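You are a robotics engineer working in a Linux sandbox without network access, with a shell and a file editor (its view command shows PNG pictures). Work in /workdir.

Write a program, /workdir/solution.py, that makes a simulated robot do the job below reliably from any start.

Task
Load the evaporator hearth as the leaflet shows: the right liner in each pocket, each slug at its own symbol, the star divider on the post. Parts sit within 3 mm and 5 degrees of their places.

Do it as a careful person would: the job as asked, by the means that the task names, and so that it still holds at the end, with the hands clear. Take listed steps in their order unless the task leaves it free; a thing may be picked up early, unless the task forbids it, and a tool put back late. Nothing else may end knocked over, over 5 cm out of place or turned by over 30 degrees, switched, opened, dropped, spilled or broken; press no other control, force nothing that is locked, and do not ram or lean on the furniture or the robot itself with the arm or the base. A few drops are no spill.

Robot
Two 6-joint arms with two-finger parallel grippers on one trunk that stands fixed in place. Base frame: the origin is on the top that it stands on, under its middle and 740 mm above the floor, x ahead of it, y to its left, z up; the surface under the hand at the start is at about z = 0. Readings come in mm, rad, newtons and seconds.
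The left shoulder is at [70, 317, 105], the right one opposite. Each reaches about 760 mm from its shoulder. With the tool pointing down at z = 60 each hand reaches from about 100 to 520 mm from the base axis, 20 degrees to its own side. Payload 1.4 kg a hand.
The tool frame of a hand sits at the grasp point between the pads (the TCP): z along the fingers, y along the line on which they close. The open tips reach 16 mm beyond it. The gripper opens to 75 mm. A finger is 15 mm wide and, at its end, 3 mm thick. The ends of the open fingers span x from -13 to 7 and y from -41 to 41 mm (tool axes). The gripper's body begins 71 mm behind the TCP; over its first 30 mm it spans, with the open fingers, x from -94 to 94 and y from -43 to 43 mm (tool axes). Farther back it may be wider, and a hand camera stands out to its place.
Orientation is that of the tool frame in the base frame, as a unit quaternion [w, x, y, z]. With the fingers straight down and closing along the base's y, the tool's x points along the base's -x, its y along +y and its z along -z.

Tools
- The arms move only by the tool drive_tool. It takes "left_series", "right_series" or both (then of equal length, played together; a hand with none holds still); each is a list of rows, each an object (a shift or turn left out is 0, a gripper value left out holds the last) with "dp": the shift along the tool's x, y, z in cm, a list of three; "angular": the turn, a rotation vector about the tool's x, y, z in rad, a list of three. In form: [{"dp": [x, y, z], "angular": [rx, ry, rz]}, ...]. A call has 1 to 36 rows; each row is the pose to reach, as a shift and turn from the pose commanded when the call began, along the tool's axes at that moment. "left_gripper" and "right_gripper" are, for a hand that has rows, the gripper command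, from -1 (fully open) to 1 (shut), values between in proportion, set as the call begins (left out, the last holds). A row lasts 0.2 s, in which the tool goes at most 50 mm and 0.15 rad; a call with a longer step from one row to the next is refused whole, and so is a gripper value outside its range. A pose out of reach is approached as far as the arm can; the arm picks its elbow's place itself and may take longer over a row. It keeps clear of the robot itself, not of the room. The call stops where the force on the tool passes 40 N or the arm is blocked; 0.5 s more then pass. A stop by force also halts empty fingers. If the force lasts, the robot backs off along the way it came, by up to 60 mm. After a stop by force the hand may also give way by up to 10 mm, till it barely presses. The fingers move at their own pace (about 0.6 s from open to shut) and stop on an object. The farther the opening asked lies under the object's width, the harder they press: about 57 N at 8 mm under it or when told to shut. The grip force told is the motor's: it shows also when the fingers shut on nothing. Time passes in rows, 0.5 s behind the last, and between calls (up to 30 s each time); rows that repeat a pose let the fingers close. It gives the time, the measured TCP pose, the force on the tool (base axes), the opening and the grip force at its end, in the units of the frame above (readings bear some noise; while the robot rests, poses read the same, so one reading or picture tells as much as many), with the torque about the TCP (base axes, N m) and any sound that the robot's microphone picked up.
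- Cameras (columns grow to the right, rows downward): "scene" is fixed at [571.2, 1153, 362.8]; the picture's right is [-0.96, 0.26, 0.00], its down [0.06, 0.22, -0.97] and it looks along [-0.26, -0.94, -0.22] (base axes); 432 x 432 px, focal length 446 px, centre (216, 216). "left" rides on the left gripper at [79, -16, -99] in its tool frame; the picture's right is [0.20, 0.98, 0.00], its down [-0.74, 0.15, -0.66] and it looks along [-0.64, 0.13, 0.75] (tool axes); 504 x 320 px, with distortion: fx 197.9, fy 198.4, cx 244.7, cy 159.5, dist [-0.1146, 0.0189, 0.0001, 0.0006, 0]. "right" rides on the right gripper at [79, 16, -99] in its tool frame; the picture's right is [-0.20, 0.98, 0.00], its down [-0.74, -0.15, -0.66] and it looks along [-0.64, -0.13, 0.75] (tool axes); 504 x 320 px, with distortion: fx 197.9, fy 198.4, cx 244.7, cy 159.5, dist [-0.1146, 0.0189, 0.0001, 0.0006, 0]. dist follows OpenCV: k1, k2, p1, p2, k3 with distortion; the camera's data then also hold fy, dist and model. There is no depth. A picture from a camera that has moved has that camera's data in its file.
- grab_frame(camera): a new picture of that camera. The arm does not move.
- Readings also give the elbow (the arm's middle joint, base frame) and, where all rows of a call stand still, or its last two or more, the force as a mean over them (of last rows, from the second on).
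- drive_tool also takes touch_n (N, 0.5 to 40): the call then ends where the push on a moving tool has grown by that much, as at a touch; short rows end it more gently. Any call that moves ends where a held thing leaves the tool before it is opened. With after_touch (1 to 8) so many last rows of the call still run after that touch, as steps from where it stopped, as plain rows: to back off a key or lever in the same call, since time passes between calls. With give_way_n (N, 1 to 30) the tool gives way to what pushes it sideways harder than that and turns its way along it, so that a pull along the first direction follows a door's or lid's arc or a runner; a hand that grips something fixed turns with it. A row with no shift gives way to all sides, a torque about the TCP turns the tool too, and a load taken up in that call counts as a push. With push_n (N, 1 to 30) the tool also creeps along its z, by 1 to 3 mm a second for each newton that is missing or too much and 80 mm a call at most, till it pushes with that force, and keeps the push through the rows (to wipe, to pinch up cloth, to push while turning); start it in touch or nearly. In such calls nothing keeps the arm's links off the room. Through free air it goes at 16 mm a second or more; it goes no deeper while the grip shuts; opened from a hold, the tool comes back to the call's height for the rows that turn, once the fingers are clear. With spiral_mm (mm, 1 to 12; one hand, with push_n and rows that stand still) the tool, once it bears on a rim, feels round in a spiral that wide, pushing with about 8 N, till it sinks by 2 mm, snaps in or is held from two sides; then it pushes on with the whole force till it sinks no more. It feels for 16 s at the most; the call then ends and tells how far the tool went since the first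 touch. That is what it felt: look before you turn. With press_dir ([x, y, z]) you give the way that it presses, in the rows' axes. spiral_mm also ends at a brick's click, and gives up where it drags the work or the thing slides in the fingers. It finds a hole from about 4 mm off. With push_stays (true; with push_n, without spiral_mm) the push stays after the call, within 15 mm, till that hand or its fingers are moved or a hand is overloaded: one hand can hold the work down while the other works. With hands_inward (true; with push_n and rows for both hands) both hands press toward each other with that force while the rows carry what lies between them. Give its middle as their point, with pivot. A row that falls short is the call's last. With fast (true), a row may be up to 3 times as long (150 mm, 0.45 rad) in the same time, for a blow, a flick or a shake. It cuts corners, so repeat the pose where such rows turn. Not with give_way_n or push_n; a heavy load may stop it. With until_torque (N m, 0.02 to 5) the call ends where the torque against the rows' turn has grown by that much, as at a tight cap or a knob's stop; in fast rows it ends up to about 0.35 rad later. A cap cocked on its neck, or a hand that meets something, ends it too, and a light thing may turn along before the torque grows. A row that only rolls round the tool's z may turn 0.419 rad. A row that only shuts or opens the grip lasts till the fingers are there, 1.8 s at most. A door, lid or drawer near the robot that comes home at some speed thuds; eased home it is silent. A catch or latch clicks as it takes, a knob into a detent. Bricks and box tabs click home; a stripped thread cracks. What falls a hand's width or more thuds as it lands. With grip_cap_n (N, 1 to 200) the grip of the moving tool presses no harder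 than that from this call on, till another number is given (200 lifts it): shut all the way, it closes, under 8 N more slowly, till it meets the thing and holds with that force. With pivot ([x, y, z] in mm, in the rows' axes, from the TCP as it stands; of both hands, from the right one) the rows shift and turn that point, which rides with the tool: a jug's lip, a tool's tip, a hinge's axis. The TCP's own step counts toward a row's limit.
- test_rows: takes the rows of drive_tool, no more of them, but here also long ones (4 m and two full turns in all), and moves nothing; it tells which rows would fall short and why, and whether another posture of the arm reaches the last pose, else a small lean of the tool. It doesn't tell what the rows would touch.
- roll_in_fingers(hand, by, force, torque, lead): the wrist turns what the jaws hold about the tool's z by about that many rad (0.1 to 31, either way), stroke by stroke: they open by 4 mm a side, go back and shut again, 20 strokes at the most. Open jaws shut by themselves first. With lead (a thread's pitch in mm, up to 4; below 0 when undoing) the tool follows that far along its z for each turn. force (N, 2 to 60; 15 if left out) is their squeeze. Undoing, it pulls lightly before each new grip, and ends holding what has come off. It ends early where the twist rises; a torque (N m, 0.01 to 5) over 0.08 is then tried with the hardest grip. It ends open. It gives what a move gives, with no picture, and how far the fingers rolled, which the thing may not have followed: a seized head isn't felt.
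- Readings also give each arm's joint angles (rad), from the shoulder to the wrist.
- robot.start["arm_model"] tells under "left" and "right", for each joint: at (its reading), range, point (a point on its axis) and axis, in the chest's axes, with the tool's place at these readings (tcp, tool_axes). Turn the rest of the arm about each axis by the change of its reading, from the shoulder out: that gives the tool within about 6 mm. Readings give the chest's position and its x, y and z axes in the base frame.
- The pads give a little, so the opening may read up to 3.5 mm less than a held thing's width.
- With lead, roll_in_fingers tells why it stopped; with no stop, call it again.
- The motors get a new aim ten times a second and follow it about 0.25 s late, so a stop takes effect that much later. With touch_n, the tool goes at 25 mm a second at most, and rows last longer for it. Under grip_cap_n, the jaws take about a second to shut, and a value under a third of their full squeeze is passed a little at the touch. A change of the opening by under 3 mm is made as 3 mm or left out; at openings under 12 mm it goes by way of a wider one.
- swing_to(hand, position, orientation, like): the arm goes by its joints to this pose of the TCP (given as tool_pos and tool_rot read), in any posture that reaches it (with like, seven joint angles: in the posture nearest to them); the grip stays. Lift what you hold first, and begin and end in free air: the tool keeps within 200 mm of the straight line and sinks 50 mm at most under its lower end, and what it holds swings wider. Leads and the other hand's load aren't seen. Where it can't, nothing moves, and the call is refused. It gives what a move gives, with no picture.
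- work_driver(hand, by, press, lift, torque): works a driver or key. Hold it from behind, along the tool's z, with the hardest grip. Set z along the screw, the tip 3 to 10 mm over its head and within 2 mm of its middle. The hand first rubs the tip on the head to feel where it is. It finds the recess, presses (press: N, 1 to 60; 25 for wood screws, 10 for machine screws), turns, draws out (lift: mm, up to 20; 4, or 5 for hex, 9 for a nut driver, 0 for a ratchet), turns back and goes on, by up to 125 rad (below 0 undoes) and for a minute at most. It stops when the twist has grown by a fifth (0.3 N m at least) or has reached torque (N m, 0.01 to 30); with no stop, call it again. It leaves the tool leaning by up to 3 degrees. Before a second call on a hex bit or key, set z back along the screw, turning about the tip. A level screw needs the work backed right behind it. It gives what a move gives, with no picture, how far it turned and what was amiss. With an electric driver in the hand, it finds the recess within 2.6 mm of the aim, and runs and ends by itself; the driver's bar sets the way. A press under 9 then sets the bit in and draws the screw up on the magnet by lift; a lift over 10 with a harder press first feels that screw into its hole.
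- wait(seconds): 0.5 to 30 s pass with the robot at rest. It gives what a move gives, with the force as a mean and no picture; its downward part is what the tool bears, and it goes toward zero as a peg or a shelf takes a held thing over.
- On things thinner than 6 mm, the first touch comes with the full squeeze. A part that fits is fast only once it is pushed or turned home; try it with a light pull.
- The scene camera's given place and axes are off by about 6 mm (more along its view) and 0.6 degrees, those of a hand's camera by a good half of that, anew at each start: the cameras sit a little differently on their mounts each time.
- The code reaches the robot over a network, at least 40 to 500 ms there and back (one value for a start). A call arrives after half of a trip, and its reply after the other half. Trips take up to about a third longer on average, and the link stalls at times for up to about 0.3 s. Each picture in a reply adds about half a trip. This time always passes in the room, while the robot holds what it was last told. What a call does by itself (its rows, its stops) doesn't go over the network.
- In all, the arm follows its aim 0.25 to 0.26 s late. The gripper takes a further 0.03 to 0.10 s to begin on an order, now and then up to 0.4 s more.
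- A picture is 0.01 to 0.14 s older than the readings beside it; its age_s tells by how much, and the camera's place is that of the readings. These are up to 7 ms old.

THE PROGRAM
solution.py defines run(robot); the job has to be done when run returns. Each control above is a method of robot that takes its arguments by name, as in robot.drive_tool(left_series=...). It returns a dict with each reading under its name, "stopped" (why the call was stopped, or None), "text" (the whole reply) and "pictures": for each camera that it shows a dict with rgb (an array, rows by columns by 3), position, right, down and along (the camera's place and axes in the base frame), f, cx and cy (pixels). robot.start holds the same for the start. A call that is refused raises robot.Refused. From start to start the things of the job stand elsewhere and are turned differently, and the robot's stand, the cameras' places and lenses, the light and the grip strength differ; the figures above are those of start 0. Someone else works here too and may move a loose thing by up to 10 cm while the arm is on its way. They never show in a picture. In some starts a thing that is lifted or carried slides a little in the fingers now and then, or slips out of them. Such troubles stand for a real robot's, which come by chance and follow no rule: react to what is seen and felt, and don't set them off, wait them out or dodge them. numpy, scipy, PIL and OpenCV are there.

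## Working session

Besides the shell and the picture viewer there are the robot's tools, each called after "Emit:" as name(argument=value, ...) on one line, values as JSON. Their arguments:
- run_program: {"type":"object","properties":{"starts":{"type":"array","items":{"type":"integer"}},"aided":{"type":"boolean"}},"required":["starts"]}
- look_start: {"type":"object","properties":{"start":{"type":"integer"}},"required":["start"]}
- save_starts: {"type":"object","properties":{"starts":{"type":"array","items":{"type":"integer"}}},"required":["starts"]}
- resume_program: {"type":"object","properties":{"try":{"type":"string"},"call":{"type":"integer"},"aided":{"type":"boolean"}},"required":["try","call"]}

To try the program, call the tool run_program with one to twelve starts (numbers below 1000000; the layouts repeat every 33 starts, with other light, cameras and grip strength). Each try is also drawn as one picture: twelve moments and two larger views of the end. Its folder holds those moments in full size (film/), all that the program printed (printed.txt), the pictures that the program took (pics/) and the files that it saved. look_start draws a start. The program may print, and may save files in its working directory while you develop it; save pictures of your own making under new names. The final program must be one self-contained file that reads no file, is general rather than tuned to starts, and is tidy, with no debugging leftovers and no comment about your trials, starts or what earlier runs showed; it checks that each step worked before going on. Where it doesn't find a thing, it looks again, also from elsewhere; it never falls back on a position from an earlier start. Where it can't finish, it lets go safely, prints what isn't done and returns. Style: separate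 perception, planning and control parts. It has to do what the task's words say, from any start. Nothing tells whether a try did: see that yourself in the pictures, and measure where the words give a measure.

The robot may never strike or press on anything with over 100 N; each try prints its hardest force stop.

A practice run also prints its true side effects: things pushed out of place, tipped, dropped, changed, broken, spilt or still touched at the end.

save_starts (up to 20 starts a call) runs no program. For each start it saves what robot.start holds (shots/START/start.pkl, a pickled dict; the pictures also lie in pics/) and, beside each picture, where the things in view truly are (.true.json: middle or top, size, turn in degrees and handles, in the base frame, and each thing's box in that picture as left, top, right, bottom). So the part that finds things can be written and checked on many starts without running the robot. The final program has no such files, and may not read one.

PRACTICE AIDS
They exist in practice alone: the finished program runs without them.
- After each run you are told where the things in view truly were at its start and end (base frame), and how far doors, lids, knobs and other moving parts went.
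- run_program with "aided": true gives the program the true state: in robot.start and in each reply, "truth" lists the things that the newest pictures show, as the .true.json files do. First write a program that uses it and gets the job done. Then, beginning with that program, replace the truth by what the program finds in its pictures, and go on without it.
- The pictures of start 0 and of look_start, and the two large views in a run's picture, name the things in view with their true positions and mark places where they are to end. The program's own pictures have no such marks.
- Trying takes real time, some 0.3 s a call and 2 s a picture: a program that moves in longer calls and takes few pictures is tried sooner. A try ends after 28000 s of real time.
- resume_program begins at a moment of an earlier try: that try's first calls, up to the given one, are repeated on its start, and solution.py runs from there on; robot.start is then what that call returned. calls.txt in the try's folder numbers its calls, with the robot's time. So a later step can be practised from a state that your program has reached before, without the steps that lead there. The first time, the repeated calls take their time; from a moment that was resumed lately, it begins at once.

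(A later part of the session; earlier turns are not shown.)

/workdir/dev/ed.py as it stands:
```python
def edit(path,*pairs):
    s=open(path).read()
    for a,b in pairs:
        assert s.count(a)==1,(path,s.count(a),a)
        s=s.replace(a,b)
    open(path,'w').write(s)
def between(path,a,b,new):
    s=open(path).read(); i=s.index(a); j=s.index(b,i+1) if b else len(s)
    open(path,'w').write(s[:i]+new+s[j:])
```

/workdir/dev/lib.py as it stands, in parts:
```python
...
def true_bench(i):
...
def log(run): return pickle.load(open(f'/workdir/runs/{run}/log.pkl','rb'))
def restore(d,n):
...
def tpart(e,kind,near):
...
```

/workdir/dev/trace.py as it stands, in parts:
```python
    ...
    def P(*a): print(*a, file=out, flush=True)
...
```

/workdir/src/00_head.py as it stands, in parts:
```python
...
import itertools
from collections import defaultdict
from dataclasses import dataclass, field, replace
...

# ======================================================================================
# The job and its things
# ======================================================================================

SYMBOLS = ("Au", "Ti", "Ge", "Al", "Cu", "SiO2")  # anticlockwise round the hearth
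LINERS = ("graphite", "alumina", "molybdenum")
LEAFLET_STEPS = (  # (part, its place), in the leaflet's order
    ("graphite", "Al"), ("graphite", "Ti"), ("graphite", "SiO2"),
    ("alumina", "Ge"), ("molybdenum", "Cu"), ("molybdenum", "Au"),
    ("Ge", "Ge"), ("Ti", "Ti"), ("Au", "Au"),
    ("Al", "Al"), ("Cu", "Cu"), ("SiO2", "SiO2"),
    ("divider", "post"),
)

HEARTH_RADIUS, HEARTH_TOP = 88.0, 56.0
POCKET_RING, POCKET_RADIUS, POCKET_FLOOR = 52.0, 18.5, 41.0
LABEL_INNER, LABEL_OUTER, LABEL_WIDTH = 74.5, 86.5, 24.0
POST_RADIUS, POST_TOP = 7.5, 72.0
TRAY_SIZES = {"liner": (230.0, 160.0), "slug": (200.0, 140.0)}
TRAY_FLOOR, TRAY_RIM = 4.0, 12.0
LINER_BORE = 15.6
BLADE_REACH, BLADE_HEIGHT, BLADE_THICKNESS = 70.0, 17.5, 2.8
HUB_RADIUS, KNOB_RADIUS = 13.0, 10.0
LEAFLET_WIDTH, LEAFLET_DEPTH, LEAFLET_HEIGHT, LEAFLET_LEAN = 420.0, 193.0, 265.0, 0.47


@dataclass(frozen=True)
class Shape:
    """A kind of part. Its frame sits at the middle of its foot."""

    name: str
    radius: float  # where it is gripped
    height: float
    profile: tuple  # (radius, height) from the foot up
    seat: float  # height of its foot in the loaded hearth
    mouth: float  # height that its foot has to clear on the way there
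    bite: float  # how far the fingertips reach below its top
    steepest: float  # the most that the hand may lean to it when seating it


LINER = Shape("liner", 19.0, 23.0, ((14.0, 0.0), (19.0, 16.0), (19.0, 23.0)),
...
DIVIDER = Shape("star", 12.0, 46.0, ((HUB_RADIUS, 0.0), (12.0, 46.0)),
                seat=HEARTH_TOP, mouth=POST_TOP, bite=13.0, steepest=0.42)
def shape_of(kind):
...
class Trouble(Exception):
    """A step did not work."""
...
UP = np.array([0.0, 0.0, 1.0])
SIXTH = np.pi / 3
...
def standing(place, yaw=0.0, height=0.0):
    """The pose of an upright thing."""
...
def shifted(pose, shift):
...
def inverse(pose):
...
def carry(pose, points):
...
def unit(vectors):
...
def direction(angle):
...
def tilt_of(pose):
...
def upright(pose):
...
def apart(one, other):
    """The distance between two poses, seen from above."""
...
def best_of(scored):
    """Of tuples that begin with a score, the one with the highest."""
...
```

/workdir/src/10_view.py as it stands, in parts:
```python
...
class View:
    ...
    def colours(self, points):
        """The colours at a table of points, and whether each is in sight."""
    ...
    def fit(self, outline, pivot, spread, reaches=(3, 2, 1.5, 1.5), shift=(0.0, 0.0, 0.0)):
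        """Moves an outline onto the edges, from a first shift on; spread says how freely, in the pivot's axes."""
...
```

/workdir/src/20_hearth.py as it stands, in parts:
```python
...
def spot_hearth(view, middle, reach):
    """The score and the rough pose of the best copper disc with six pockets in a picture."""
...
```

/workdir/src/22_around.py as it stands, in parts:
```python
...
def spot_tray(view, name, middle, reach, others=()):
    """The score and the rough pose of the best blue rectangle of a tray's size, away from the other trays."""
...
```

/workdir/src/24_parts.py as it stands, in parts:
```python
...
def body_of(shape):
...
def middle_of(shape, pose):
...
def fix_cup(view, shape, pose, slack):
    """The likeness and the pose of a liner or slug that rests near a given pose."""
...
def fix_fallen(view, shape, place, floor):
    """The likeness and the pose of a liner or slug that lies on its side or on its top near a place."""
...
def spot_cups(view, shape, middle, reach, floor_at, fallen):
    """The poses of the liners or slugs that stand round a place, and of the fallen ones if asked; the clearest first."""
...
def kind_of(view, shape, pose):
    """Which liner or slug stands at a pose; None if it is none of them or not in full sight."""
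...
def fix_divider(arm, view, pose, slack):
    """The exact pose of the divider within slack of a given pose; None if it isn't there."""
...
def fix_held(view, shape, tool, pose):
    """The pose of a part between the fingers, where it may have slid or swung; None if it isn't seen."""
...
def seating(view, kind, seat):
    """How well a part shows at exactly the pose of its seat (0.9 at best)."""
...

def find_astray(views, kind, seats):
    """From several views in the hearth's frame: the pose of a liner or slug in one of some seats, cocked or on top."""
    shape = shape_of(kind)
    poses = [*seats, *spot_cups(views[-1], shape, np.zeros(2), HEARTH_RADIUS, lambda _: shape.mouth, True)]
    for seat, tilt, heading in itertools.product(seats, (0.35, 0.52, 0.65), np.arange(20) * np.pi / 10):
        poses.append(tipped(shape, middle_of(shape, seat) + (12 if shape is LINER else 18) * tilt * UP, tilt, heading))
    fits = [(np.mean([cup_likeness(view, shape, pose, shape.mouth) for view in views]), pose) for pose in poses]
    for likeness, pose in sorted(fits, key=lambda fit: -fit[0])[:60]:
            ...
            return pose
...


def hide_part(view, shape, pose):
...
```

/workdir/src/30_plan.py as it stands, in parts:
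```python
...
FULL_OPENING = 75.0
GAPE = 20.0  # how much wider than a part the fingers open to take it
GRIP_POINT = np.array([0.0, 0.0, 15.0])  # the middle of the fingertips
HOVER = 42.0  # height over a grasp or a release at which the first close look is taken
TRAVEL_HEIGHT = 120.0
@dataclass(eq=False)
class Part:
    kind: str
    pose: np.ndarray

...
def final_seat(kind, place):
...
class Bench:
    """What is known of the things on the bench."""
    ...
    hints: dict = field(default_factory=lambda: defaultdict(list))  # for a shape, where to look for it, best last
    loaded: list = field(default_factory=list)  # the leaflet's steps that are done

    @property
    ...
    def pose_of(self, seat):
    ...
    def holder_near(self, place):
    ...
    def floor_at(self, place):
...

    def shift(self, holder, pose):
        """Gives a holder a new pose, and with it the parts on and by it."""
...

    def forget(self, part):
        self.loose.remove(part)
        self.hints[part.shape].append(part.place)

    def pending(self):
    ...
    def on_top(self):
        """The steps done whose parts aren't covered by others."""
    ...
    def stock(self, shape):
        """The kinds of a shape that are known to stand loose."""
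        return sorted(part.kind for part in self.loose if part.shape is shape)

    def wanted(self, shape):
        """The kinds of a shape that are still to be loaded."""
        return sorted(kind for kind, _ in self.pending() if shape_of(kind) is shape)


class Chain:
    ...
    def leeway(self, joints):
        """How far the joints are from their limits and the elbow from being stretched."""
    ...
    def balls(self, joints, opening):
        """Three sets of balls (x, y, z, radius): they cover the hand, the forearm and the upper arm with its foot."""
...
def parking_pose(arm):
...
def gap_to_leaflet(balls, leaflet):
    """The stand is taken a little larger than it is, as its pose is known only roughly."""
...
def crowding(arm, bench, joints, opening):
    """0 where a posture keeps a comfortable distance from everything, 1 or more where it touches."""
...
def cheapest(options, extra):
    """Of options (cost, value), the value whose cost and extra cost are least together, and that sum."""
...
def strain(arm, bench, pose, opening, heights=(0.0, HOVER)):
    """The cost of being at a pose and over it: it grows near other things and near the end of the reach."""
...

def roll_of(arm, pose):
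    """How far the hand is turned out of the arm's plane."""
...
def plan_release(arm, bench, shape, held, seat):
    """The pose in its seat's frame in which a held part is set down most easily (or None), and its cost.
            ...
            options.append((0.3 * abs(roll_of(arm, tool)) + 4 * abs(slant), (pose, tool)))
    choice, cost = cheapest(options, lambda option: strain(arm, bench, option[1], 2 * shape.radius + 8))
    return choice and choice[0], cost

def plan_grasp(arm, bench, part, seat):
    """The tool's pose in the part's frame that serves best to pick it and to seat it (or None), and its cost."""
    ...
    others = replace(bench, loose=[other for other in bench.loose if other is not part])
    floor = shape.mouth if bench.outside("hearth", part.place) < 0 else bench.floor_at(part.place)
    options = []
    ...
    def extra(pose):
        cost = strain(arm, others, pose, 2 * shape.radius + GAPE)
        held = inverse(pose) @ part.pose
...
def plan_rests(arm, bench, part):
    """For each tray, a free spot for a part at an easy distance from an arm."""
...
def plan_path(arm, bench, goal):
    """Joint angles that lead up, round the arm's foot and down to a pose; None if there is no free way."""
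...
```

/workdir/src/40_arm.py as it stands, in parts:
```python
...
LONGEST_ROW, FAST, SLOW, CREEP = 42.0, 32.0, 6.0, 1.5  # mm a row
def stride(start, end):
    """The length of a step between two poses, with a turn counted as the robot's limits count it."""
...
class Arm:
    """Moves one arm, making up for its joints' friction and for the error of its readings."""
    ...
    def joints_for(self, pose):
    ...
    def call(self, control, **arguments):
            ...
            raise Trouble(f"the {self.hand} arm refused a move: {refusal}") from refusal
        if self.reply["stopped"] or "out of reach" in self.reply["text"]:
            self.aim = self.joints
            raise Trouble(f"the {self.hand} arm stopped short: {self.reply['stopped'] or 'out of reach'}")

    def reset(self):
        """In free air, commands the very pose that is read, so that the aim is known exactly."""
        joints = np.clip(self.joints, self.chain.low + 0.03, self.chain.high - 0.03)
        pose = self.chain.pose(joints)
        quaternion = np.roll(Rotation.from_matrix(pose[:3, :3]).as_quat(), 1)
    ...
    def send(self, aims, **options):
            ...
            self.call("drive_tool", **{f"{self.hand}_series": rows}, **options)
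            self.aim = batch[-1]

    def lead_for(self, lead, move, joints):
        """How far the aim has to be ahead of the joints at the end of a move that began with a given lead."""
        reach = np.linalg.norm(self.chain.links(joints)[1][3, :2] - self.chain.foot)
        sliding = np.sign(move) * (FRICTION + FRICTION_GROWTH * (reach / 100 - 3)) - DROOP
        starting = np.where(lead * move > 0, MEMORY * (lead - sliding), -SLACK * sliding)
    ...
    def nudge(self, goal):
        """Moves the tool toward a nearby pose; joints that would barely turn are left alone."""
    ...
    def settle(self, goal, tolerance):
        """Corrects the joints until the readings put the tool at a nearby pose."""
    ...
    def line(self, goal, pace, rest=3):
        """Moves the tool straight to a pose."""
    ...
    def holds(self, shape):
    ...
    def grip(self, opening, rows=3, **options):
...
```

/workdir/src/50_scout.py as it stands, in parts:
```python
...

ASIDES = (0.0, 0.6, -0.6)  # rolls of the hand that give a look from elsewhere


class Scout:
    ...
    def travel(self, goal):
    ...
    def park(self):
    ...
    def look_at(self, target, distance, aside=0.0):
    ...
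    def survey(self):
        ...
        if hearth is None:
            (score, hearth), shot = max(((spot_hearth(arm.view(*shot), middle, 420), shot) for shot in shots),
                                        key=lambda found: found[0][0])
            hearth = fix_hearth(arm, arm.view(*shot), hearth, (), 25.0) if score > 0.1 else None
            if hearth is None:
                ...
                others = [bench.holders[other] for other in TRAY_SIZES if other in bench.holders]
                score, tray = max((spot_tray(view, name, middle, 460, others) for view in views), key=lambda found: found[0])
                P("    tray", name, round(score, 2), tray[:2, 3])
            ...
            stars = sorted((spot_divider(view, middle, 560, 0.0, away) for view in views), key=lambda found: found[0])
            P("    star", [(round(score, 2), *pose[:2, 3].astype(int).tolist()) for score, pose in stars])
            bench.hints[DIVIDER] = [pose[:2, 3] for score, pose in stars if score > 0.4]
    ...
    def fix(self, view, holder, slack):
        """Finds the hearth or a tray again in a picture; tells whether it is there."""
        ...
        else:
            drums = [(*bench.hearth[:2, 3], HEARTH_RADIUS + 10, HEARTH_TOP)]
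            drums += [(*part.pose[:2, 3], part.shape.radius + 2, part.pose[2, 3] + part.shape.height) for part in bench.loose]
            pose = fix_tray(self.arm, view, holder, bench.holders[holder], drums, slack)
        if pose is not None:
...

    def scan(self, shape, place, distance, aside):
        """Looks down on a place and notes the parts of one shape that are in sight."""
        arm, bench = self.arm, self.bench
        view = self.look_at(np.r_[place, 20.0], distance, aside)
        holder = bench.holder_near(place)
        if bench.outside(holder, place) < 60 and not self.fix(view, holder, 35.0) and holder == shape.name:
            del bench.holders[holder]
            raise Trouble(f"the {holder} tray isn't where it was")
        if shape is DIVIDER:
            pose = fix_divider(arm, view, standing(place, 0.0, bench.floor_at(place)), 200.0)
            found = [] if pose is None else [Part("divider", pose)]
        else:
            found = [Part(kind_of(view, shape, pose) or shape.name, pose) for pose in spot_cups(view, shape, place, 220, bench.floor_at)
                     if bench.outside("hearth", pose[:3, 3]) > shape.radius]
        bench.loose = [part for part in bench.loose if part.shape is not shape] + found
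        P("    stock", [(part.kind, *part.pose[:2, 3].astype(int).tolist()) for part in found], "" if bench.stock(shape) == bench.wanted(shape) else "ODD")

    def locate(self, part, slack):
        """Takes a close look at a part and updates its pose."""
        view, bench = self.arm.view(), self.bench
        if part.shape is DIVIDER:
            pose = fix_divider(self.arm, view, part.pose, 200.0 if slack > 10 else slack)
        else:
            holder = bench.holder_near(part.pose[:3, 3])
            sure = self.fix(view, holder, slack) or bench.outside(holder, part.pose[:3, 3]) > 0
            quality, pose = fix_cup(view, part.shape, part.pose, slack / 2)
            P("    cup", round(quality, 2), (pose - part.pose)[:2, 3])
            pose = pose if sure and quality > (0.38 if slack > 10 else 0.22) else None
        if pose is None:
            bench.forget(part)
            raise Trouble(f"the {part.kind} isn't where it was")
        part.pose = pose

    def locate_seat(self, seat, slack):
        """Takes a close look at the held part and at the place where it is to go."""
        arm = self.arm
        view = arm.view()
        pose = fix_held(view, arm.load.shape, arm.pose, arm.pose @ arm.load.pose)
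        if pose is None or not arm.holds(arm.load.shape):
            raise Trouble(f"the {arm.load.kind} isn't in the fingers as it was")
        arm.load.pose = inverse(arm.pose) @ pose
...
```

```bash
cd /workdir && cat > /tmp/e.py <<'E'
import sys; sys.path.insert(0,'dev')
from ed import *
edit('src/30_plan.py',
("""    loaded: list = field(default_factory=list)  # the leaflet's steps that are done
""","""    upset: set = field(default_factory=set)  # the shapes of which a part may have fallen over
    loaded: list = field(default_factory=list)  # the leaflet's steps that are done
"""),
("""    def forget(self, part):
        self.loose.remove(part)
        self.hints[part.shape].append(part.place)
""","""    def miss(self, shape, place):
        \"\"\"Notes that a part has to be looked for near a place.\"\"\"
        self.hints[shape].append(place)
        self.upset.add(shape)

    def forget(self, part):
        self.loose.remove(part)
        self.miss(part.shape, part.place)

    def on_hearth(self, part):
        return self.outside("hearth", part.place) < 0

    def astray(self, shape):
        \"\"\"The liners or slugs that lie fallen over or wrongly on the hearth.\"\"\"
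        return [part for part in self.loose if part.shape is shape is not DIVIDER and (self.on_hearth(part) or not upright(part.pose))]
"""),
("""        return sorted(part.kind for part in self.loose if part.shape is shape)
""","""        return Counter(part.kind for part in self.loose if part.shape is shape and part.kind != shape.name)
"""),
("""        return sorted(kind for kind, _ in self.pending() if shape_of(kind) is shape)
""","""        return Counter(kind for kind, _ in self.pending() if shape_of(kind) is shape)
"""),
("""shape.mouth if bench.outside("hearth", part.place) < 0 else""","""shape.mouth if bench.on_hearth(part) else"""),
("""class Part:
    kind: str
""","""class Part:
    kind: str  # its shape's name as long as it isn't recognised
"""),
("""def roll_of(arm, pose):""","""def plan_lookout(bench, shape, count):
    \"\"\"Where to look for liners or slugs after so many looks in vain: in their tray, on the way to the hearth, all round.\"\"\"
    tray, hearth = bench.holders[shape.name][:2, 3], bench.hearth[:2, 3]
    middle = (tray + hearth) / 2
    places = [tray, tray, middle, hearth, *(middle + 270 * direction(np.arange(6) * SIXTH))]
    return places[count % len(places)]


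def roll_of(arm, pose):"""),
("""        cost = strain(arm, others, pose, 2 * shape.radius + GAPE)""","""        cost = strain(arm, others, pose, plan_opening(bench, part))"""),
("""def plan_grasp(arm, bench, part, seat):""","""def plan_opening(bench, part):
    return 2 * part.shape.radius + (NARROW_GAPE if bench.on_hearth(part) else GAPE)


def plan_grasp(arm, bench, part, seat):"""),
("""GAPE = 20.0  # how much wider than a part the fingers open to take it
""","""GAPE, NARROW_GAPE = 20.0, 10.0  # how much wider than a part the fingers open, off and on the hearth
"""),
("2 * shape.radius + 8))","2 * shape.radius + NARROW_GAPE))"))
edit('src/00_head.py',("import defaultdict","import Counter, defaultdict"))
edit('src/24_parts.py',
("""def find_astray(""","""def is_seated(views, kind, seat):
    scores = sorted(seating(view, kind, seat) for view in views)
    return scores[-1] > 0.66 or (len(scores) > 1 and scores[-2] > 0.6)


def find_astray("""),
("np.mean([cup_likeness","np.median([cup_likeness"))
edit('src/50_scout.py',
("""            (score, hearth), shot = max(((spot_hearth(arm.view(*shot), middle, 420), shot) for shot in shots),
                                        key=lambda found: found[0][0])
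""","""            score, hearth, shot = best_of((*spot_hearth(arm.view(*shot), middle, 420), shot) for shot in shots)
"""),
("max((spot_tray(view, name, middle, 460, others) for view in views), key=lambda found: found[0])","best_of(spot_tray(view, name, middle, 460, others) for view in views)"),
("""            drums = [(*bench.hearth[:2, 3], HEARTH_RADIUS + 10, HEARTH_TOP)]
            drums += [(*part.pose[:2, 3], part.shape.radius + 2, part.pose[2, 3] + part.shape.height) for part in bench.loose]
""","""            drums = [(*bench.hearth[:2, 3], HEARTH_RADIUS + 10, HEARTH_TOP), *(part.drum for part in bench.loose)]
"""),
("(round(score, 2), *pose","(round(float(score), 2), *pose"))
between('src/50_scout.py','    def scan(',None,'''    def scan(self, shape, place, distance, aside):
        """Looks down on a place and notes the parts of one shape that are in sight."""
        arm, bench = self.arm, self.bench
        view = self.look_at(np.r_[place, 20.0], distance, aside)
        holder = bench.holder_near(place)
        outside = bench.outside(holder, place)
        if outside < 100 and not self.fix(view, holder, 35.0) and holder == shape.name and outside < 0:
            del bench.holders[holder]
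            raise Trouble(f"the {holder} tray isn't where it was")
        if shape is DIVIDER:
            pose = fix_divider(arm, view, standing(place, 0.0, bench.floor_at(place)), 200.0)
            found = [] if pose is None else [Part("divider", pose)]
        else:
            poses = spot_cups(view, shape, place, SCAN_REACH, lambda spot: min(bench.floor_at(spot), TRAY_FLOOR), shape in bench.upset)
            found = [Part(kind_of(view, shape, pose) or shape.name, pose) for pose in poses if bench.has_room(shape, pose)]

        def superseded(part):
            in_sight = view.colours(carry(part.pose, body_of(shape))[None])[1].all()
            return (shape is DIVIDER or any(apart(part.pose, other.pose) < 35 for other in found)
                    or (in_sight and np.linalg.norm(part.place - place) < SCAN_REACH - 40))

        bench.loose = [part for part in bench.loose if part.shape is not shape or not superseded(part)] + found
        P("    stock", [(part.kind, *part.place.astype(int).tolist(), *([] if upright(part.pose) else ["FALLEN"])) for part in found], "" if bench.stock(shape) == bench.wanted(shape) else "ODD")

    def locate(self, part, slack):
        """Takes a close look at a part and updates its pose; tells whether it is there."""
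        view, bench, shape = self.arm.view(), self.bench, part.shape
        if shape is DIVIDER:
            pose = fix_divider(self.arm, view, part.pose, 200.0 if slack > 10 else slack)
            part.pose = part.pose if pose is None else pose
            return pose is not None
        holder = bench.holder_near(part.place)
        if not self.fix(view, holder, slack) and bench.outside(holder, part.place) < 0:
            return False
        if bench.on_hearth(part):
            return True
        fits = [fix_cup(view, shape, part.pose, slack / 2)]
        if slack > 10 and shape in bench.upset:
            floor = bench.floor_at(part.place)
            fits += [fix_cup(view, shape, standing(part.place, 0.0, floor), slack), fix_fallen(view, shape, middle_of(shape, part.pose), floor)]
        likeness, pose = next(fit for fit in fits if fit[0] > best_of(fits)[0] - 0.04)
        P("    cup", [round(float(fit[0]), 2) for fit in fits], (pose - part.pose)[:2, 3], round(tilt_of(pose), 2))
        if likeness < (0.33 if slack > 10 and upright(pose) else 0.23):
            return False
        part.pose = pose
        return True

    def locate_seat(self, seat, slack):
        """Takes a close look at the held part and at the place where it is to go."""
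        arm, load = self.arm, self.arm.load
        view = arm.view()
        pose = fix_held(view, load.shape, arm.pose, arm.pose @ load.pose)
        if not arm.holds(load.shape) or (pose is None and seat.holder == "hearth"):
            raise Trouble(f"the {load.kind} isn't in the fingers as it was")
        if pose is not None:
            load.pose = inverse(arm.pose) @ pose
        hide_part(view, load.shape, arm.pose @ load.pose)
        if not self.fix(view, seat.holder, slack):
            raise Trouble(f"the place for the {load.kind} isn't seen")

    def inspect(self, steps):
        """From over the hearth, looks whether the parts of some steps sit in their places, else whether they lie on it."""
        bench = self.bench
        views, doubtful = [], steps
        for aside in (None, *ASIDES[::-1]):
            if doubtful:
                view = self.arm.view() if aside is None else self.look_at(carry(bench.hearth, HEARTH_TOP * UP), 180, aside)
                if self.fix(view, "hearth", 6.0 if aside is None else 20.0):
                    view.pose = inverse(bench.hearth) @ view.pose
                    views.append(view)
                    doubtful = [step for step in doubtful if not is_seated(views, step[0], final_seat(*step).pose)]
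        bench.loaded = [step for step in LEAFLET_STEPS if step in bench.loaded + steps and step not in doubtful]
        for step in doubtful:
            kind, shape, own = step[0], shape_of(step[0]), final_seat(*step).pose
            seats = [own, *(final_seat(*other).pose for other in bench.pending() if shape_of(other[0]) is shape and other not in doubtful)]
            pose = find_astray(views, kind, seats) if views and shape is not DIVIDER else None
            if pose is own:
                bench.loaded.append(step)
            elif pose is not None:
                bench.loose.append(Part(kind, bench.hearth @ pose))


''')
edit('src/50_scout.py',("a look from elsewhere\n","a look from elsewhere\nSCAN_REACH = 220.0\n"))
edit('src/30_plan.py',("""    def shift(self, holder, pose):""","""    def has_room(self, shape, pose):
        \"\"\"Whether a part could rest on the bench at a pose, or only seems to behind the hearth or the leaflet.\"\"\"
        ball = np.r_[middle_of(shape, pose), 0.0]
        return self.outside("hearth", ball) > 10 and (self.leaflet is None or gap_to_leaflet(ball[None], self.leaflet) > -30)

    def shift(self, holder, pose):"""))
open('src/60_job.py','w').write('''# ======================================================================================
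# Control: handling
# ======================================================================================

GRIP_FORCE = 30.0
CORRIDOR = 1.6  # a part is lowered into its place only while it is this near to its axis


class Handler(Scout):
    """Picks parts up and sets them down with one arm, steered by its camera."""

    def pick(self, part, grasp):
        arm, bench, shape = self.arm, self.bench, part.shape

        def goal(height):
            return shifted(part.pose @ grasp, height * UP)

        def require(fine, complaint):
            if not fine:
                bench.forget(part)
                raise Trouble(complaint)

        self.travel(goal(HOVER))
        arm.grip(plan_opening(bench, part), 1)
        require(self.locate(part, 20.0), f"the {part.kind} isn't where it was")
        if apart(arm.pose, goal(HOVER)) > 25 or stride(arm.pose, goal(HOVER)) > 100:
            raise Trouble(f"the {part.kind} stands otherwise than thought")
        arm.line(goal(shape.bite + 9), SLOW)
        require(self.locate(part, 6.0), f"the {part.kind} isn't where it was")
        arm.settle(goal(shape.bite + 9), 3.0)
        arm.line(goal(0.0), SLOW, 1)
        require(arm.pose[2, 3] < goal(6.5)[2, 3], f"the fingers don't get down round the {part.kind}")
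        arm.settle(goal(0.0), 1.5)
        arm.grip(0.0, 6, grip_cap_n=GRIP_FORCE)
        require(arm.holds(shape), f"the fingers closed to {arm.opening:.0f} mm on the {part.kind}")
        if not self.locate(part, 6.0) or bench.on_hearth(part):
            part.pose = shifted(part.pose, -carry(inverse(arm.pose), middle_of(shape, part.pose))[1] * arm.pose[:3, 1])
        bench.loose.remove(part)
        arm.load = Part(part.kind, inverse(arm.pose) @ part.pose)
        arm.line(shifted(arm.pose, 30 * UP), 2 * SLOW, 0)

    def place(self, seat):
        arm, bench, load = self.arm, self.bench, self.arm.load
        rest, _ = plan_release(arm, bench, load.shape, load.pose, seat)
        if rest is None:
            raise Trouble(f"the {load.kind} can't be set down as it is held")

        def goal(height):
            return shifted(bench.pose_of(seat) @ rest, height * UP) @ inverse(load.pose)

        self.travel(goal(HOVER))
        self.locate_seat(seat, 20.0)
        arm.line(goal(seat.depth + 8), SLOW)
        self.locate_seat(seat, 6.0)
        drop = 1.0
        if seat.holder == "hearth":
            self.thread(goal, seat.depth, 3.5)
            self.locate_seat(seat, 6.0)
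            self.thread(goal, seat.depth, -3.0)
            tips = carry(goal(0.0), [[7, 0, 16], [-8, 0, 16]])[:, 2].min()
            drop += max(0.0, load.shape.mouth - tips)
        arm.line(goal(drop), CREEP if load.shape is DIVIDER else 2 * CREEP)
        P("    release", load.kind, ((arm.pose @ arm.load.pose) - bench.pose_of(seat))[:3, 3].round(1), round(drop, 1))
        if seat.holder == "hearth" and arm.pose[2, 3] > goal(drop + 4.5)[2, 3]:
            raise Trouble(f"the {load.kind} doesn't go down into its place")
        arm.load = None
        arm.grip(2 * load.shape.radius + NARROW_GAPE)
        self.lift(arm.pose[2, 3] + 35)

    def thread(self, goal, mouth, until):
        """Lowers the held part in short steps, keeping it on its place's axis, to a height over that place's mouth."""
        arm = self.arm
        for _ in range(12):
            miss = ((arm.pose - goal(mouth)) @ arm.load.pose)[:3, 3]
            aside, height = np.linalg.norm(miss[:2]), miss[2]
            P("    step", round(aside, 1), round(height, 1))
            if height < until and (aside < CORRIDOR or height < -3):
                return
            lowest = 2.0 if aside > 2 * CORRIDOR else -np.inf
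            arm.nudge(goal(mouth + max(height - (3.0 if aside < CORRIDOR else 0.5), lowest)))
        raise Trouble(f"the {arm.load.kind} doesn't enter its place")

    def lift(self, height):
        """Raises the hand, as straight as its reach allows, and goes on where it is stopped."""
        arm = self.arm
        for inward in (0.0, 0.0, 0.0, 0.4, 0.4, 1.0, -0.5):
            if arm.pose[2, 3] < height - 8:
                way = np.r_[inward * unit(arm.chain.foot - arm.pose[:2, 3]), 1.0]
                with contextlib.suppress(Trouble):
                    arm.line(shifted(arm.pose, min(height - arm.pose[2, 3], 40) * way), SLOW)

    def back_off(self):
        """After a trouble: lets go of what isn't truly held and rises into free air."""
        arm = self.arm
        if arm.load and not arm.holds(arm.load.shape):
            self.bench.miss(arm.load.shape, arm.pose[:2, 3])
            arm.load = None
        if not arm.load:
            with contextlib.suppress(Trouble):
                arm.grip(arm.opening + NARROW_GAPE)
        self.lift(TRAVEL_HEIGHT)
        with contextlib.suppress(Trouble):
            arm.reset()

    def let_go(self):
        """Lowers what the hand holds onto whatever lies under it, and opens."""
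        arm = self.arm
        body = carry(arm.pose @ arm.load.pose, body_of(arm.load.shape))
        floor = self.bench.floor_at(body.mean(0))
        with contextlib.suppress(Trouble):
            arm.line(shifted(arm.pose, ((POST_TOP if floor == HEARTH_TOP else floor) - body[:, 2].min()) * UP), SLOW)
        arm.load = None
        self.back_off()


# ======================================================================================
# Control: the job
# ======================================================================================

ATTEMPTS, LOOKS = 12, 10  # for one step; for one search


class Job:
    """Works through the leaflet with the left arm; the right one fetches what stands too far from it."""

    def __init__(self, robot):
        self.bench = Bench()
        arms = Arm(robot, "left"), Arm(robot, "right")
        for arm, other in (arms, arms[::-1]):
            arm.neighbour = np.vstack(other.chain.balls(other.joints_for(parking_pose(other)), FULL_OPENING))
        self.left, self.right = (Handler(arm, self.bench) for arm in arms)
        self.active = self.right
        self.looks = 0  # taken in search of parts since the last step was done

    @contextlib.contextmanager
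    def attempt(self):
        try:
            yield
        except Trouble as trouble:
            print(f"Trouble: {trouble}")
            self.active.back_off()

    def use(self, handler):
        """Only one arm is away from its parking place at a time."""
        if handler is not self.active:
            self.active.park()
            self.active = handler
        if not handler.sweeps:
            handler.survey()
        return handler

    def nearer(self, place):
        left, right = (np.linalg.norm(place - handler.arm.chain.foot) for handler in (self.left, self.right))
        return self.right if left > max(620, right) else self.left

    def survey(self, handler):
        sweeps = handler.sweeps
        if self.use(handler).sweeps == sweeps:
            handler.survey()

    def look_for(self, shape):
        """Takes one more look for the parts of a shape, each time from elsewhere."""
        bench, count = self.bench, self.looks
        self.looks += 1
        if count > 1:
            bench.upset.add(shape)
        if not bench.hints[shape] and shape.name not in bench.holders:
            self.survey(min(self.right, self.left, key=lambda handler: handler.sweeps))
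            return
        place = bench.hints[shape].pop() if bench.hints[shape] else plan_lookout(bench, shape, count)
        handler = self.use(self.nearer(place))
        handler.scan(shape, place, (290, 230, 350)[count // 4 % 3], ASIDES[count % 3])
        missing = bench.wanted(shape) - bench.stock(shape)
        if missing and bench.outside("hearth", place) < 0 and not bench.astray(shape):
            handler.inspect([next(step for step in bench.pending() if step[0] == kind) for kind in missing])

    def find(self, kind):
        """The part to handle next: the nearest of a kind, or first one that lies astray while the stock falls short."""
        bench, shape = self.bench, shape_of(kind)
        for _ in range(LOOKS):
            if bench.stock(shape) != bench.wanted(shape) and not bench.astray(shape):
                with self.attempt():
                    self.look_for(shape)
        astray = [part for part in bench.astray(shape) if bench.on_hearth(part) or bench.stock(shape) != bench.wanted(shape)]
        if astray:
            return astray[0]
        if not 0 < bench.stock(shape)[kind] <= bench.wanted(shape)[kind]:
            raise Trouble(f"the {kind} isn't found")
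        return min((part for part in bench.loose if part.kind == kind),
                   key=lambda part: np.linalg.norm(part.place - self.left.arm.chain.foot))

    def relay(self, part):
        """Stands a part on a free spot in a tray, where the left hand gets a good grasp of it."""
        bench = self.bench
        seats = [seat for seat in plan_rests(self.left.arm, bench, part)
                 if apart(bench.pose_of(seat), part.pose) > 30 or not upright(part.pose)]
        handlers = [self.left] if bench.on_hearth(part) else [self.left, self.right]
        options = [((seat.holder != part.shape.name) + 0.5 * (handler is not self.nearer(part.place)), (handler, seat))
                   for handler, seat in itertools.product(handlers, seats)]
        choice, _ = cheapest(options, lambda option: plan_grasp(option[0].arm, bench, part, option[1])[1])
        if choice is None:
            bench.loose.remove(part)
            raise Trouble(f"neither hand can take the {part.kind}")
        handler, seat = choice
        if handler is not self.active:
            self.use(handler).fix(handler.look_at(bench.pose_of(seat)[:3, 3], 290), seat.holder, 45.0)
            handler.scan(part.shape, part.place, 260, 0.0)
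            return
        handler.pick(part, plan_grasp(handler.arm, bench, part, seat)[0])
        self.put_aside()

    def put_aside(self):
        bench, arm, load = self.bench, self.active.arm, self.active.arm.load

        def cost(seat):
            rest, effort = plan_release(arm, bench, load.shape, load.pose, seat)
            free = rest is not None and plan_path(arm, bench, shifted(bench.pose_of(seat) @ rest, HOVER * UP) @ inverse(load.pose))
            return effort if free else np.inf

        seat, _ = cheapest([(seat.holder != load.shape.name, seat) for seat in plan_rests(self.left.arm, bench, load)], cost)
        if seat is None:
            raise Trouble(f"there is no room to put the {load.kind} down")
        bench.miss(load.shape, bench.pose_of(seat)[:2, 3])
        self.active.place(seat)

    def work_on(self, step):
        """Does a step of the leaflet, or what has to be done before it."""
        bench, left, seat, shape = self.bench, self.left, final_seat(*step), shape_of(step[0])
        if bench.hearth is None:
            self.survey(left)
        if self.active.arm.load:
            self.put_aside()
        part = self.find(step[0])
        grasp = None if part in bench.astray(shape) else plan_grasp(left.arm, bench, part, seat)[0]
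        if grasp is None:
            self.relay(part)
            return
        self.use(left).pick(part, grasp)
        left.place(seat)
        bench.loaded.append(step)
        left.inspect([step] if bench.wanted(shape) or shape is DIVIDER else bench.on_top())
        if step not in bench.loaded:
            bench.miss(shape, bench.pose_of(seat)[:2, 3])
            raise Trouble(f"the {part.kind} doesn't sit in its place")
        self.looks = 0
        bench.hints[shape].clear()
        bench.upset.discard(shape)

    def run(self):
        bench, tries = self.bench, Counter()
        for handler in (self.left, self.right):
            with contextlib.suppress(Trouble):
                handler.arm.reset()
        while bench.pending() and tries[bench.pending()[0]] < ATTEMPTS:
            step = bench.pending()[0]
            tries[step] += 1
            with self.attempt():
                self.work_on(step)
        if self.active.arm.load:
            with self.attempt():
                self.put_aside()
        if self.active.arm.load:
            self.active.let_go()
        for _ in range(2):
            with self.attempt():
                self.active.park()
        undone = ", ".join(f"{kind} at {place}" for kind, place in bench.pending())
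        print(f"Not done: {undone}." if undone else "The hearth is loaded.")


def run(robot):
    Job(robot).run()
''')
E
python3 /tmp/e.py; grep -n "out of reach" -B3 -A3 runs/01[89]*/out.txt runs/020*/out.txt | cut -c1-500 | head -30
```

```text
runs/018_start2/out.txt-123-v45 t298 pick/locate [207.6 161.8  32.9] tilt -20 roll -28 open 29.4 F [-1.3  0.1  3.3]
runs/018_start2/out.txt-124-    level q0.76 s0.72 d[-0.2 -0. ] lean[ 2.4 -0.3] rise 1.1 
runs/018_start2/out.txt-125-    cup 0.8 [0.8 0.4]
runs/018_start2/out.txt:126:   TROUBLE the left arm stopped short: out of reach
runs/018_start2/out.txt:127:   !! 312.1 [202.6 172.9  76.7] 60.2 ["left hand out of reach, approached as far as the arm can: row 8 (row 8: the arm would meet the robot's body; short by 6.0 mm and 0.0 rad)", "left joints allow a turn about the tool's z of: [1.396, 0.0]"]
runs/018_start2/out.txt:128:   TROUBLE the left arm stopped short: out of reach
runs/018_start2/out.txt:129:   !! 313.1 [202.6 173.1  76.6] 60.2 ["left hand out of reach, approached as far as the arm can: row 1 (row 1: the arm would meet the robot's body; short by 7.0 mm and 0.0 rad)", "left joints allow a turn about the tool's z of: [1.396, 0.0]"]
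runs/018_start2/out.txt:130:   TROUBLE the left arm stopped short: out of reach
runs/018_start2/out.txt:131:   !! 314.0 [202.6 173.1  76.6] 60.2 ["left hand out of reach, approached as far as the arm can: row 1 (row 1: the arm would meet the robot's body; short by 8.0 mm and 0.017 rad)", "left joints allow a turn about the tool's z of: [1.396, 0.0]"]
runs/018_start2/out.txt:132:   TROUBLE the left arm stopped short: out of reach
runs/018_start2/out.txt:133:   !! 315.0 [202.6 173.1  76.6] 60.2 ["left hand out of reach, approached as far as the arm can: row 1 (row 1: the arm would meet the robot's body; short by 8.0 mm and 0.017 rad)", "left joints allow a turn about the tool's z of: [1.396, 0.0]"]
runs/018_start2/out.txt:134:   TROUBLE the left arm stopped short: out of reach
runs/018_start2/out.txt:135:   !! 315.9 [202.6 173.1  76.6] 60.2 ["left hand out of reach, approached as far as the arm can: row 1 (row 1: the arm would meet the robot's body; short by 8.0 mm and 0.017 rad)", "left joints allow a turn about the tool's z of: [1.396, 0.0]"]
runs/018_start2/out.txt:136:   TROUBLE the left arm stopped short: out of reach
runs/018_start2/out.txt:137:   !! 316.9 [202.7 173.1  76.6] 60.2 ["left hand out of reach, approached as far as the arm can: row 1 (row 1: the arm would meet the robot's body; short by 8.0 mm and 0.017 rad)", "left joints allow a turn about the tool's z of: [1.396, 0.0]"]
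runs/018_start2/out.txt:138:   TROUBLE the left arm stopped short: out of reach
runs/018_start2/out.txt:139:   !! 317.8 [202.7 173.1  76.6] 60.2 ["left hand out of reach, approached as far as the arm can: row 1 (row 1: the arm would meet the robot's body; short by 6.0 mm and 0.017 rad)", "left joints allow a turn about the tool's z of: [1.396, 0.0]"]
runs/018_start2/out.txt:140:   TROUBLE the left arm stopped short: out of reach
runs/018_start2/out.txt:141:   !! 320.1 [202.7 173.1  75.8] 60.2 ["left hand out of reach, approached as far as the arm can: row 1 (row 1: the arm would meet the robot's body; short by 14.0 mm and 0.052 rad)", "left joints allow a turn about the tool's z of: [1.396, 0.0]"]
runs/018_start2/out.txt:142:   TROUBLE the left arm stopped short: out of reach
runs/018_start2/out.txt:143:   !! 322.6 [202.5 172.9  76. ] 70.4 ["left hand out of reach, approached as far as the arm can: row 1 (row 1: the arm would meet the robot's body; short by 8.0 mm and 0.017 rad)", "left joints allow a turn about the tool's z of: [1.396, 0.0]"]
runs/018_start2/out.txt:144:   TROUBLE the left arm stopped short: out of reach
runs/018_start2/out.txt:145:   !! 323.5 [202.5 172.9  76. ] 70.4 ["left hand out of reach, approached as far as the arm can: row 1 (row 1: the arm would meet the robot's body; short by 8.0 mm and 0.017 rad)", "left joints allow a turn about the tool's z of: [1.396, 0.0]"]
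runs/018_start2/out.txt:146:   TROUBLE the left arm stopped short: out of reach
runs/018_start2/out.txt:147:   !! 324.5 [202.5 172.9  76. ] 70.4 ["left hand out of reach, approached as far as the arm can: row 1 (row 1: the arm would meet the robot's body; short by 8.0 mm and 0.017 rad)", "left joints allow a turn about the tool's z of: [1.396, 0.0]"]
runs/018_start2/out.txt:148:   TROUBLE the left arm stopped short: out of reach
runs/018_start2/out.txt:149:   !! 325.4 [202.5 172.9  76. ] 70.4 ["left hand out of reach, approached as far as the arm can: row 1 (row 1: the arm would meet the robot's body; short by 8.0 mm and 0.017 rad)", "left joints allow a turn about the tool's z of: [1.396, 0.0]"]
runs/018_start2/out.txt:150:   TROUBLE the left arm stopped short: out of reach
runs/018_start2/out.txt:151:   !! 326.4 [202.5 172.9  76. ] 70.4 ["left hand out of reach, approached as far as the arm can: row 1 (row 1: the arm would meet the robot's body; short by 8.0 mm and 0.017 rad)", "left joints allow a turn about the tool's z of: [1.396, 0.0]"]
runs/018_start2/out.txt:152:   TROUBLE the left arm stopped short: out of reach
```

```bash
cd /workdir && cat > /tmp/a.py <<'E'
exec(open('/workdir/dev/lib.py').read())
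d=log('018_start2'); J,A,v,e=restore(d,45); b=J.bench; b.loose=[]
def gaps(j):
    hand,fore,up=A.chain.balls(j,60); D=np.linalg.norm(hand[:,None,:3]-up[:,:3],axis=2)-hand[:,3:]-up[:,3]
    return round(crowding(A,b,j,60),2),round(A.chain.leeway(j),2),round(D.min(),1),np.unravel_index(D.argmin(),D.shape),j
for h in (0,20,42,50,60,87): print(h,*gaps(A.joints_for(shifted(A.pose,h*UP))))
for m in d['moves']:
    if m['n']==46: print(A.chain.pose(m['got'])[:3,3],*gaps(m['aim']))
E
python3 /tmp/a.py; grep -l "out of reach" runs/*/out.txt
```

```text
0 0.0 0.35 53.9 (np.int64(24), np.int64(10)) [ 0.89  0.28  2.    1.19  1.65 -0.34]
20 0.0 0.27 51.9 (np.int64(24), np.int64(10)) [ 0.89  0.25  1.96  1.27  1.65 -0.34]
42 0.0 0.18 50.3 (np.int64(24), np.int64(11)) [ 0.89  0.22  1.9   1.35  1.65 -0.34]
50 0.0 0.15 49.5 (np.int64(24), np.int64(11)) [ 0.89  0.21  1.88  1.38  1.65 -0.34]
60 0.0 0.11 49.1 (np.int64(24), np.int64(11)) [ 0.89  0.2   1.85  1.42  1.65 -0.34]
87 0.93 0.01 46.7 (np.int64(24), np.int64(12)) [ 0.89  0.18  1.76  1.53  1.65 -0.34]
[208.61 159.21  59.47] 0.0 0.22 53.5 (np.int64(24), np.int64(11)) [ 0.89  0.21  1.92  1.31  1.64 -0.35]
[203.59 172.75  67.52] 0.55 0.38 13.3 (np.int64(24), np.int64(7)) [ 0.28 -0.79  2.68  0.69  0.86 -0.76]
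[203.85 172.57  42.78] 1.19 0.28 2.9 (np.int64(24), np.int64(2)) [ 0.28 -0.76  2.77  0.57  0.86 -0.74]
runs/013_start58/out.txt
runs/018_start2/out.txt
```

```bash
cd /workdir && cat > /tmp/e.py <<'E'
import sys; sys.path.insert(0,'dev')
from ed import *
edit('src/40_arm.py',
("""        if self.reply["stopped"] or "out of reach" in self.reply["text"]:
            self.aim = self.joints
            raise Trouble(f"the {self.hand} arm stopped short: {self.reply['stopped'] or 'out of reach'}")

    def reset(self):
        \"\"\"In free air, commands the very pose that is read, so that the aim is known exactly.\"\"\"
        joints = np.clip(self.joints, self.chain.low + 0.03, self.chain.high - 0.03)
""","""        if self.reply["stopped"]:
            self.aim = self.joints
            raise Trouble(f"the {self.hand} arm was stopped: {self.reply['stopped']}")

    def reset(self, joints):
        \"\"\"Commands a nearby posture outright, not as a step, so that the aim is known exactly.\"\"\"
        joints = np.clip(joints, self.chain.low + 0.03, self.chain.high - 0.03)
"""),
("""            self.aim = batch[-1]
""","""            self.aim = batch[-1]
            if "out of reach" in self.reply["text"]:
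                reached = np.argmin([stride(self.read_pose, self.chain.pose(stop)) for stop in stops])
                self.reset(stops[max(reached - 2, 0)])
                raise Trouble(f"the {self.hand} arm is at the end of its reach")
"""))
edit('src/60_job.py',("            arm.reset()","            arm.reset(arm.joints)"),("handler.arm.reset()","handler.arm.reset(handler.arm.joints)"))
edit('src/24_parts.py',("""    return scores[-1] > 0.66""","""    P("    seating", kind, np.round(scores, 2).tolist())
    return scores[-1] > 0.66"""))
E
python3 /tmp/e.py; cat > dev/t4.py <<'E'
exec(open('/workdir/dev/lib.py').read())
def P(*a): global L; L=a
def one(run):
    global L
    d=log(run); out=[]; views=[]
    for n,e in enumerate(d['log']):
        if e['tag']!='_dev/look_at' or not e['loaded']: views=[]; continue
        J,A,v,_=restore(d,n); b=J.bench
        if b.outside('hearth',v.eye+A.pose[:3,:3]@np.array([-.27,.05,.96])*170)>0 or not J.left.fix(v,'hearth',20.): continue
        v.pose=inverse(b.hearth)@v.pose; views.append(v)
        if len(views)<4: continue
        for step in b.on_top():
            seat=final_seat(*step).pose; sh=shape_of(step[0]); m=middle_of(sh,b.hearth@seat); t=tpart(e,step[0],m)
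            TH=true_bench(int(run.split('start')[1])%33).hearth
            s=is_seated(views,step[0],seat); sc=L[2]; t0=time.time(); L=(0,0); p=find_astray(views,step[0],[seat])
            out.append(f"{run} {step} true {carry(inverse(TH),t['centre'])-middle_of(sh,seat)} tilt {t.get('tilt')} seated {s} {sc} -> "+('None' if p is None else f"{L[1]:.2f} {middle_of(sh,p)-middle_of(sh,seat)} {np.degrees(tilt_of(p)):.0f}")+f' {time.time()-t0:.0f}s')
    return out
np.set_printoptions(precision=0)
import multiprocessing as mp
cv2.setNumThreads(1)
with mp.Pool(2) as p: print(*sum(p.map(one,sys.argv[1:],1),[]),sep='\n')
E
OMP_NUM_THREADS=1 python3 dev/t4.py 018_start2 018_start39 019_start55 019_start3
```

```text
018_start2 ('graphite', 'Al') true [ 0. -1.  6.] tilt 30 seated False [0.36, 0.37, 0.39, 0.46] -> 0.56 [ 0. -0.  4.] 20 2s
018_start2 ('graphite', 'Ti') true [1. 0. 6.] tilt 31 seated False [0.35, 0.39, 0.39, 0.42] -> 0.47 [0. 0. 6.] 30 2s
018_start2 ('graphite', 'SiO2') true [-1. -0.  6.] tilt 30 seated False [0.39, 0.4, 0.41, 0.49] -> 0.59 [0. 0. 8.] 37 2s
018_start2 ('alumina', 'Ge') true [1. 0. 0.] tilt 0 seated True [0.82, 0.84, 0.86, 0.86] -> 0.64 [0. 0. 0.] 0 2s
018_start2 ('molybdenum', 'Cu') true [11. -7. 16.] tilt 0 seated False [0.29, 0.31, 0.32, 0.36] -> 0.53 [11. -7. 15.] 0 2s
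018_start2 ('molybdenum', 'Au') true [10. 10. 16.] tilt 0 seated False [0.27, 0.32, 0.33, 0.53] -> 0.53 [-67. -52.  15.] 0 2s
018_start39 ('graphite', 'Al') true [ 0. -0.  0.] tilt 0 seated True [0.72, 0.74, 0.74, 0.78] -> 0.51 [0. 0. 0.] 0 2s
018_start39 ('graphite', 'Ti') true [-0. -1.  6.] tilt 30 seated False [0.4, 0.4, 0.44, 0.5] -> 0.59 [0. 0. 6.] 30 1s
018_start39 ('graphite', 'SiO2') true [ 0. -1.  6.] tilt 31 seated False [0.38, 0.41, 0.5, 0.5] -> 0.58 [0. 0. 4.] 20 1s
018_start39 ('alumina', 'Ge') true [-1. -0.  6.] tilt 30 seated False [0.45, 0.57, 0.57, 0.6] -> 0.51 [0. 0. 6.] 30 1s
018_start39 ('molybdenum', 'Cu') true [ 0. -1.  6.] tilt 28 seated False [0.33, 0.47, 0.49, 0.53] -> 0.50 [0. 0. 6.] 30 1s
018_start39 ('molybdenum', 'Au') true [-0.  0.  0.] tilt 0 seated True [0.57, 0.77, 0.78, 0.81] -> 0.53 [0. 0. 0.] 0 1s
019_start55 ('Ge', 'Ge') true [-0. -0.  0.] tilt 0 seated True [0.74, 0.75, 0.76, 0.8] -> 0.56 [ 0. -0.  6.] 20 2s
019_start55 ('Ti', 'Ti') true [1. 0. 0.] tilt 0 seated True [0.32, 0.87, 0.9, 0.91] -> 0.67 [0. 0. 0.] 0 2s
019_start55 ('Au', 'Au') true [-0.  1.  0.] tilt 0 seated True [0.71, 0.81, 0.84, 0.86] -> 0.51 [0. 0. 0.] 0 2s
019_start55 ('Al', 'Al') true [ 0. -1.  0.] tilt 0 seated True [0.87, 0.89, 0.91, 0.93] -> 0.81 [0. 0. 0.] 0 1s
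019_start55 ('Cu', 'Cu') true [-0.  0. 11.] tilt 37 seated False [0.42, 0.43, 0.46, 0.48] -> 0.62 [0. 0. 6.] 20 2s
019_start55 ('SiO2', 'SiO2') true [ -8. -10.  19.] tilt 0 seated False [0.1, 0.12, 0.16, 0.18] -> 0.75 [ -8. -11.  19.] 0 1s
019_start3 ('Ge', 'Ge') true [-0.  1.  0.] tilt 0 seated True [0.34, 0.7, 0.74, 0.78] -> 0.53 [0. 0. 0.] 0 2s
019_start3 ('Ti', 'Ti') true [ 0. -0.  0.] tilt 0 seated True [0.44, 0.87, 0.91, 0.91] -> 0.70 [0. 0. 0.] 0 2s
019_start3 ('Au', 'Au') true [0. 0. 0.] tilt 0 seated True [0.67, 0.7, 0.82, 0.84] -> 0.45 [0. 0. 0.] 0 2s
019_start3 ('Al', 'Al') true [0. 1. 0.] tilt 0 seated True [0.81, 0.81, 0.86, 0.91] -> 0.74 [0. 0. 0.] 0 3s
019_start3 ('Cu', 'Cu') true [ 1. -0.  0.] tilt 0 seated True [0.26, 0.64, 0.66, 0.68] -> 0.34 [0. 0. 0.] 0 3s
019_start3 ('SiO2', 'SiO2') true [-1.  1.  0.] tilt 0 seated True [0.89, 0.89, 0.93, 0.93] -> 0.75 [0. 0. 0.] 0 3s
```

```bash
cd /workdir && cat src/*.py dev/trace.py > solution.py && python3 -c "import solution" && python3 -m pyflakes solution.py 2>/dev/null | head
```

```text
(no output)
```

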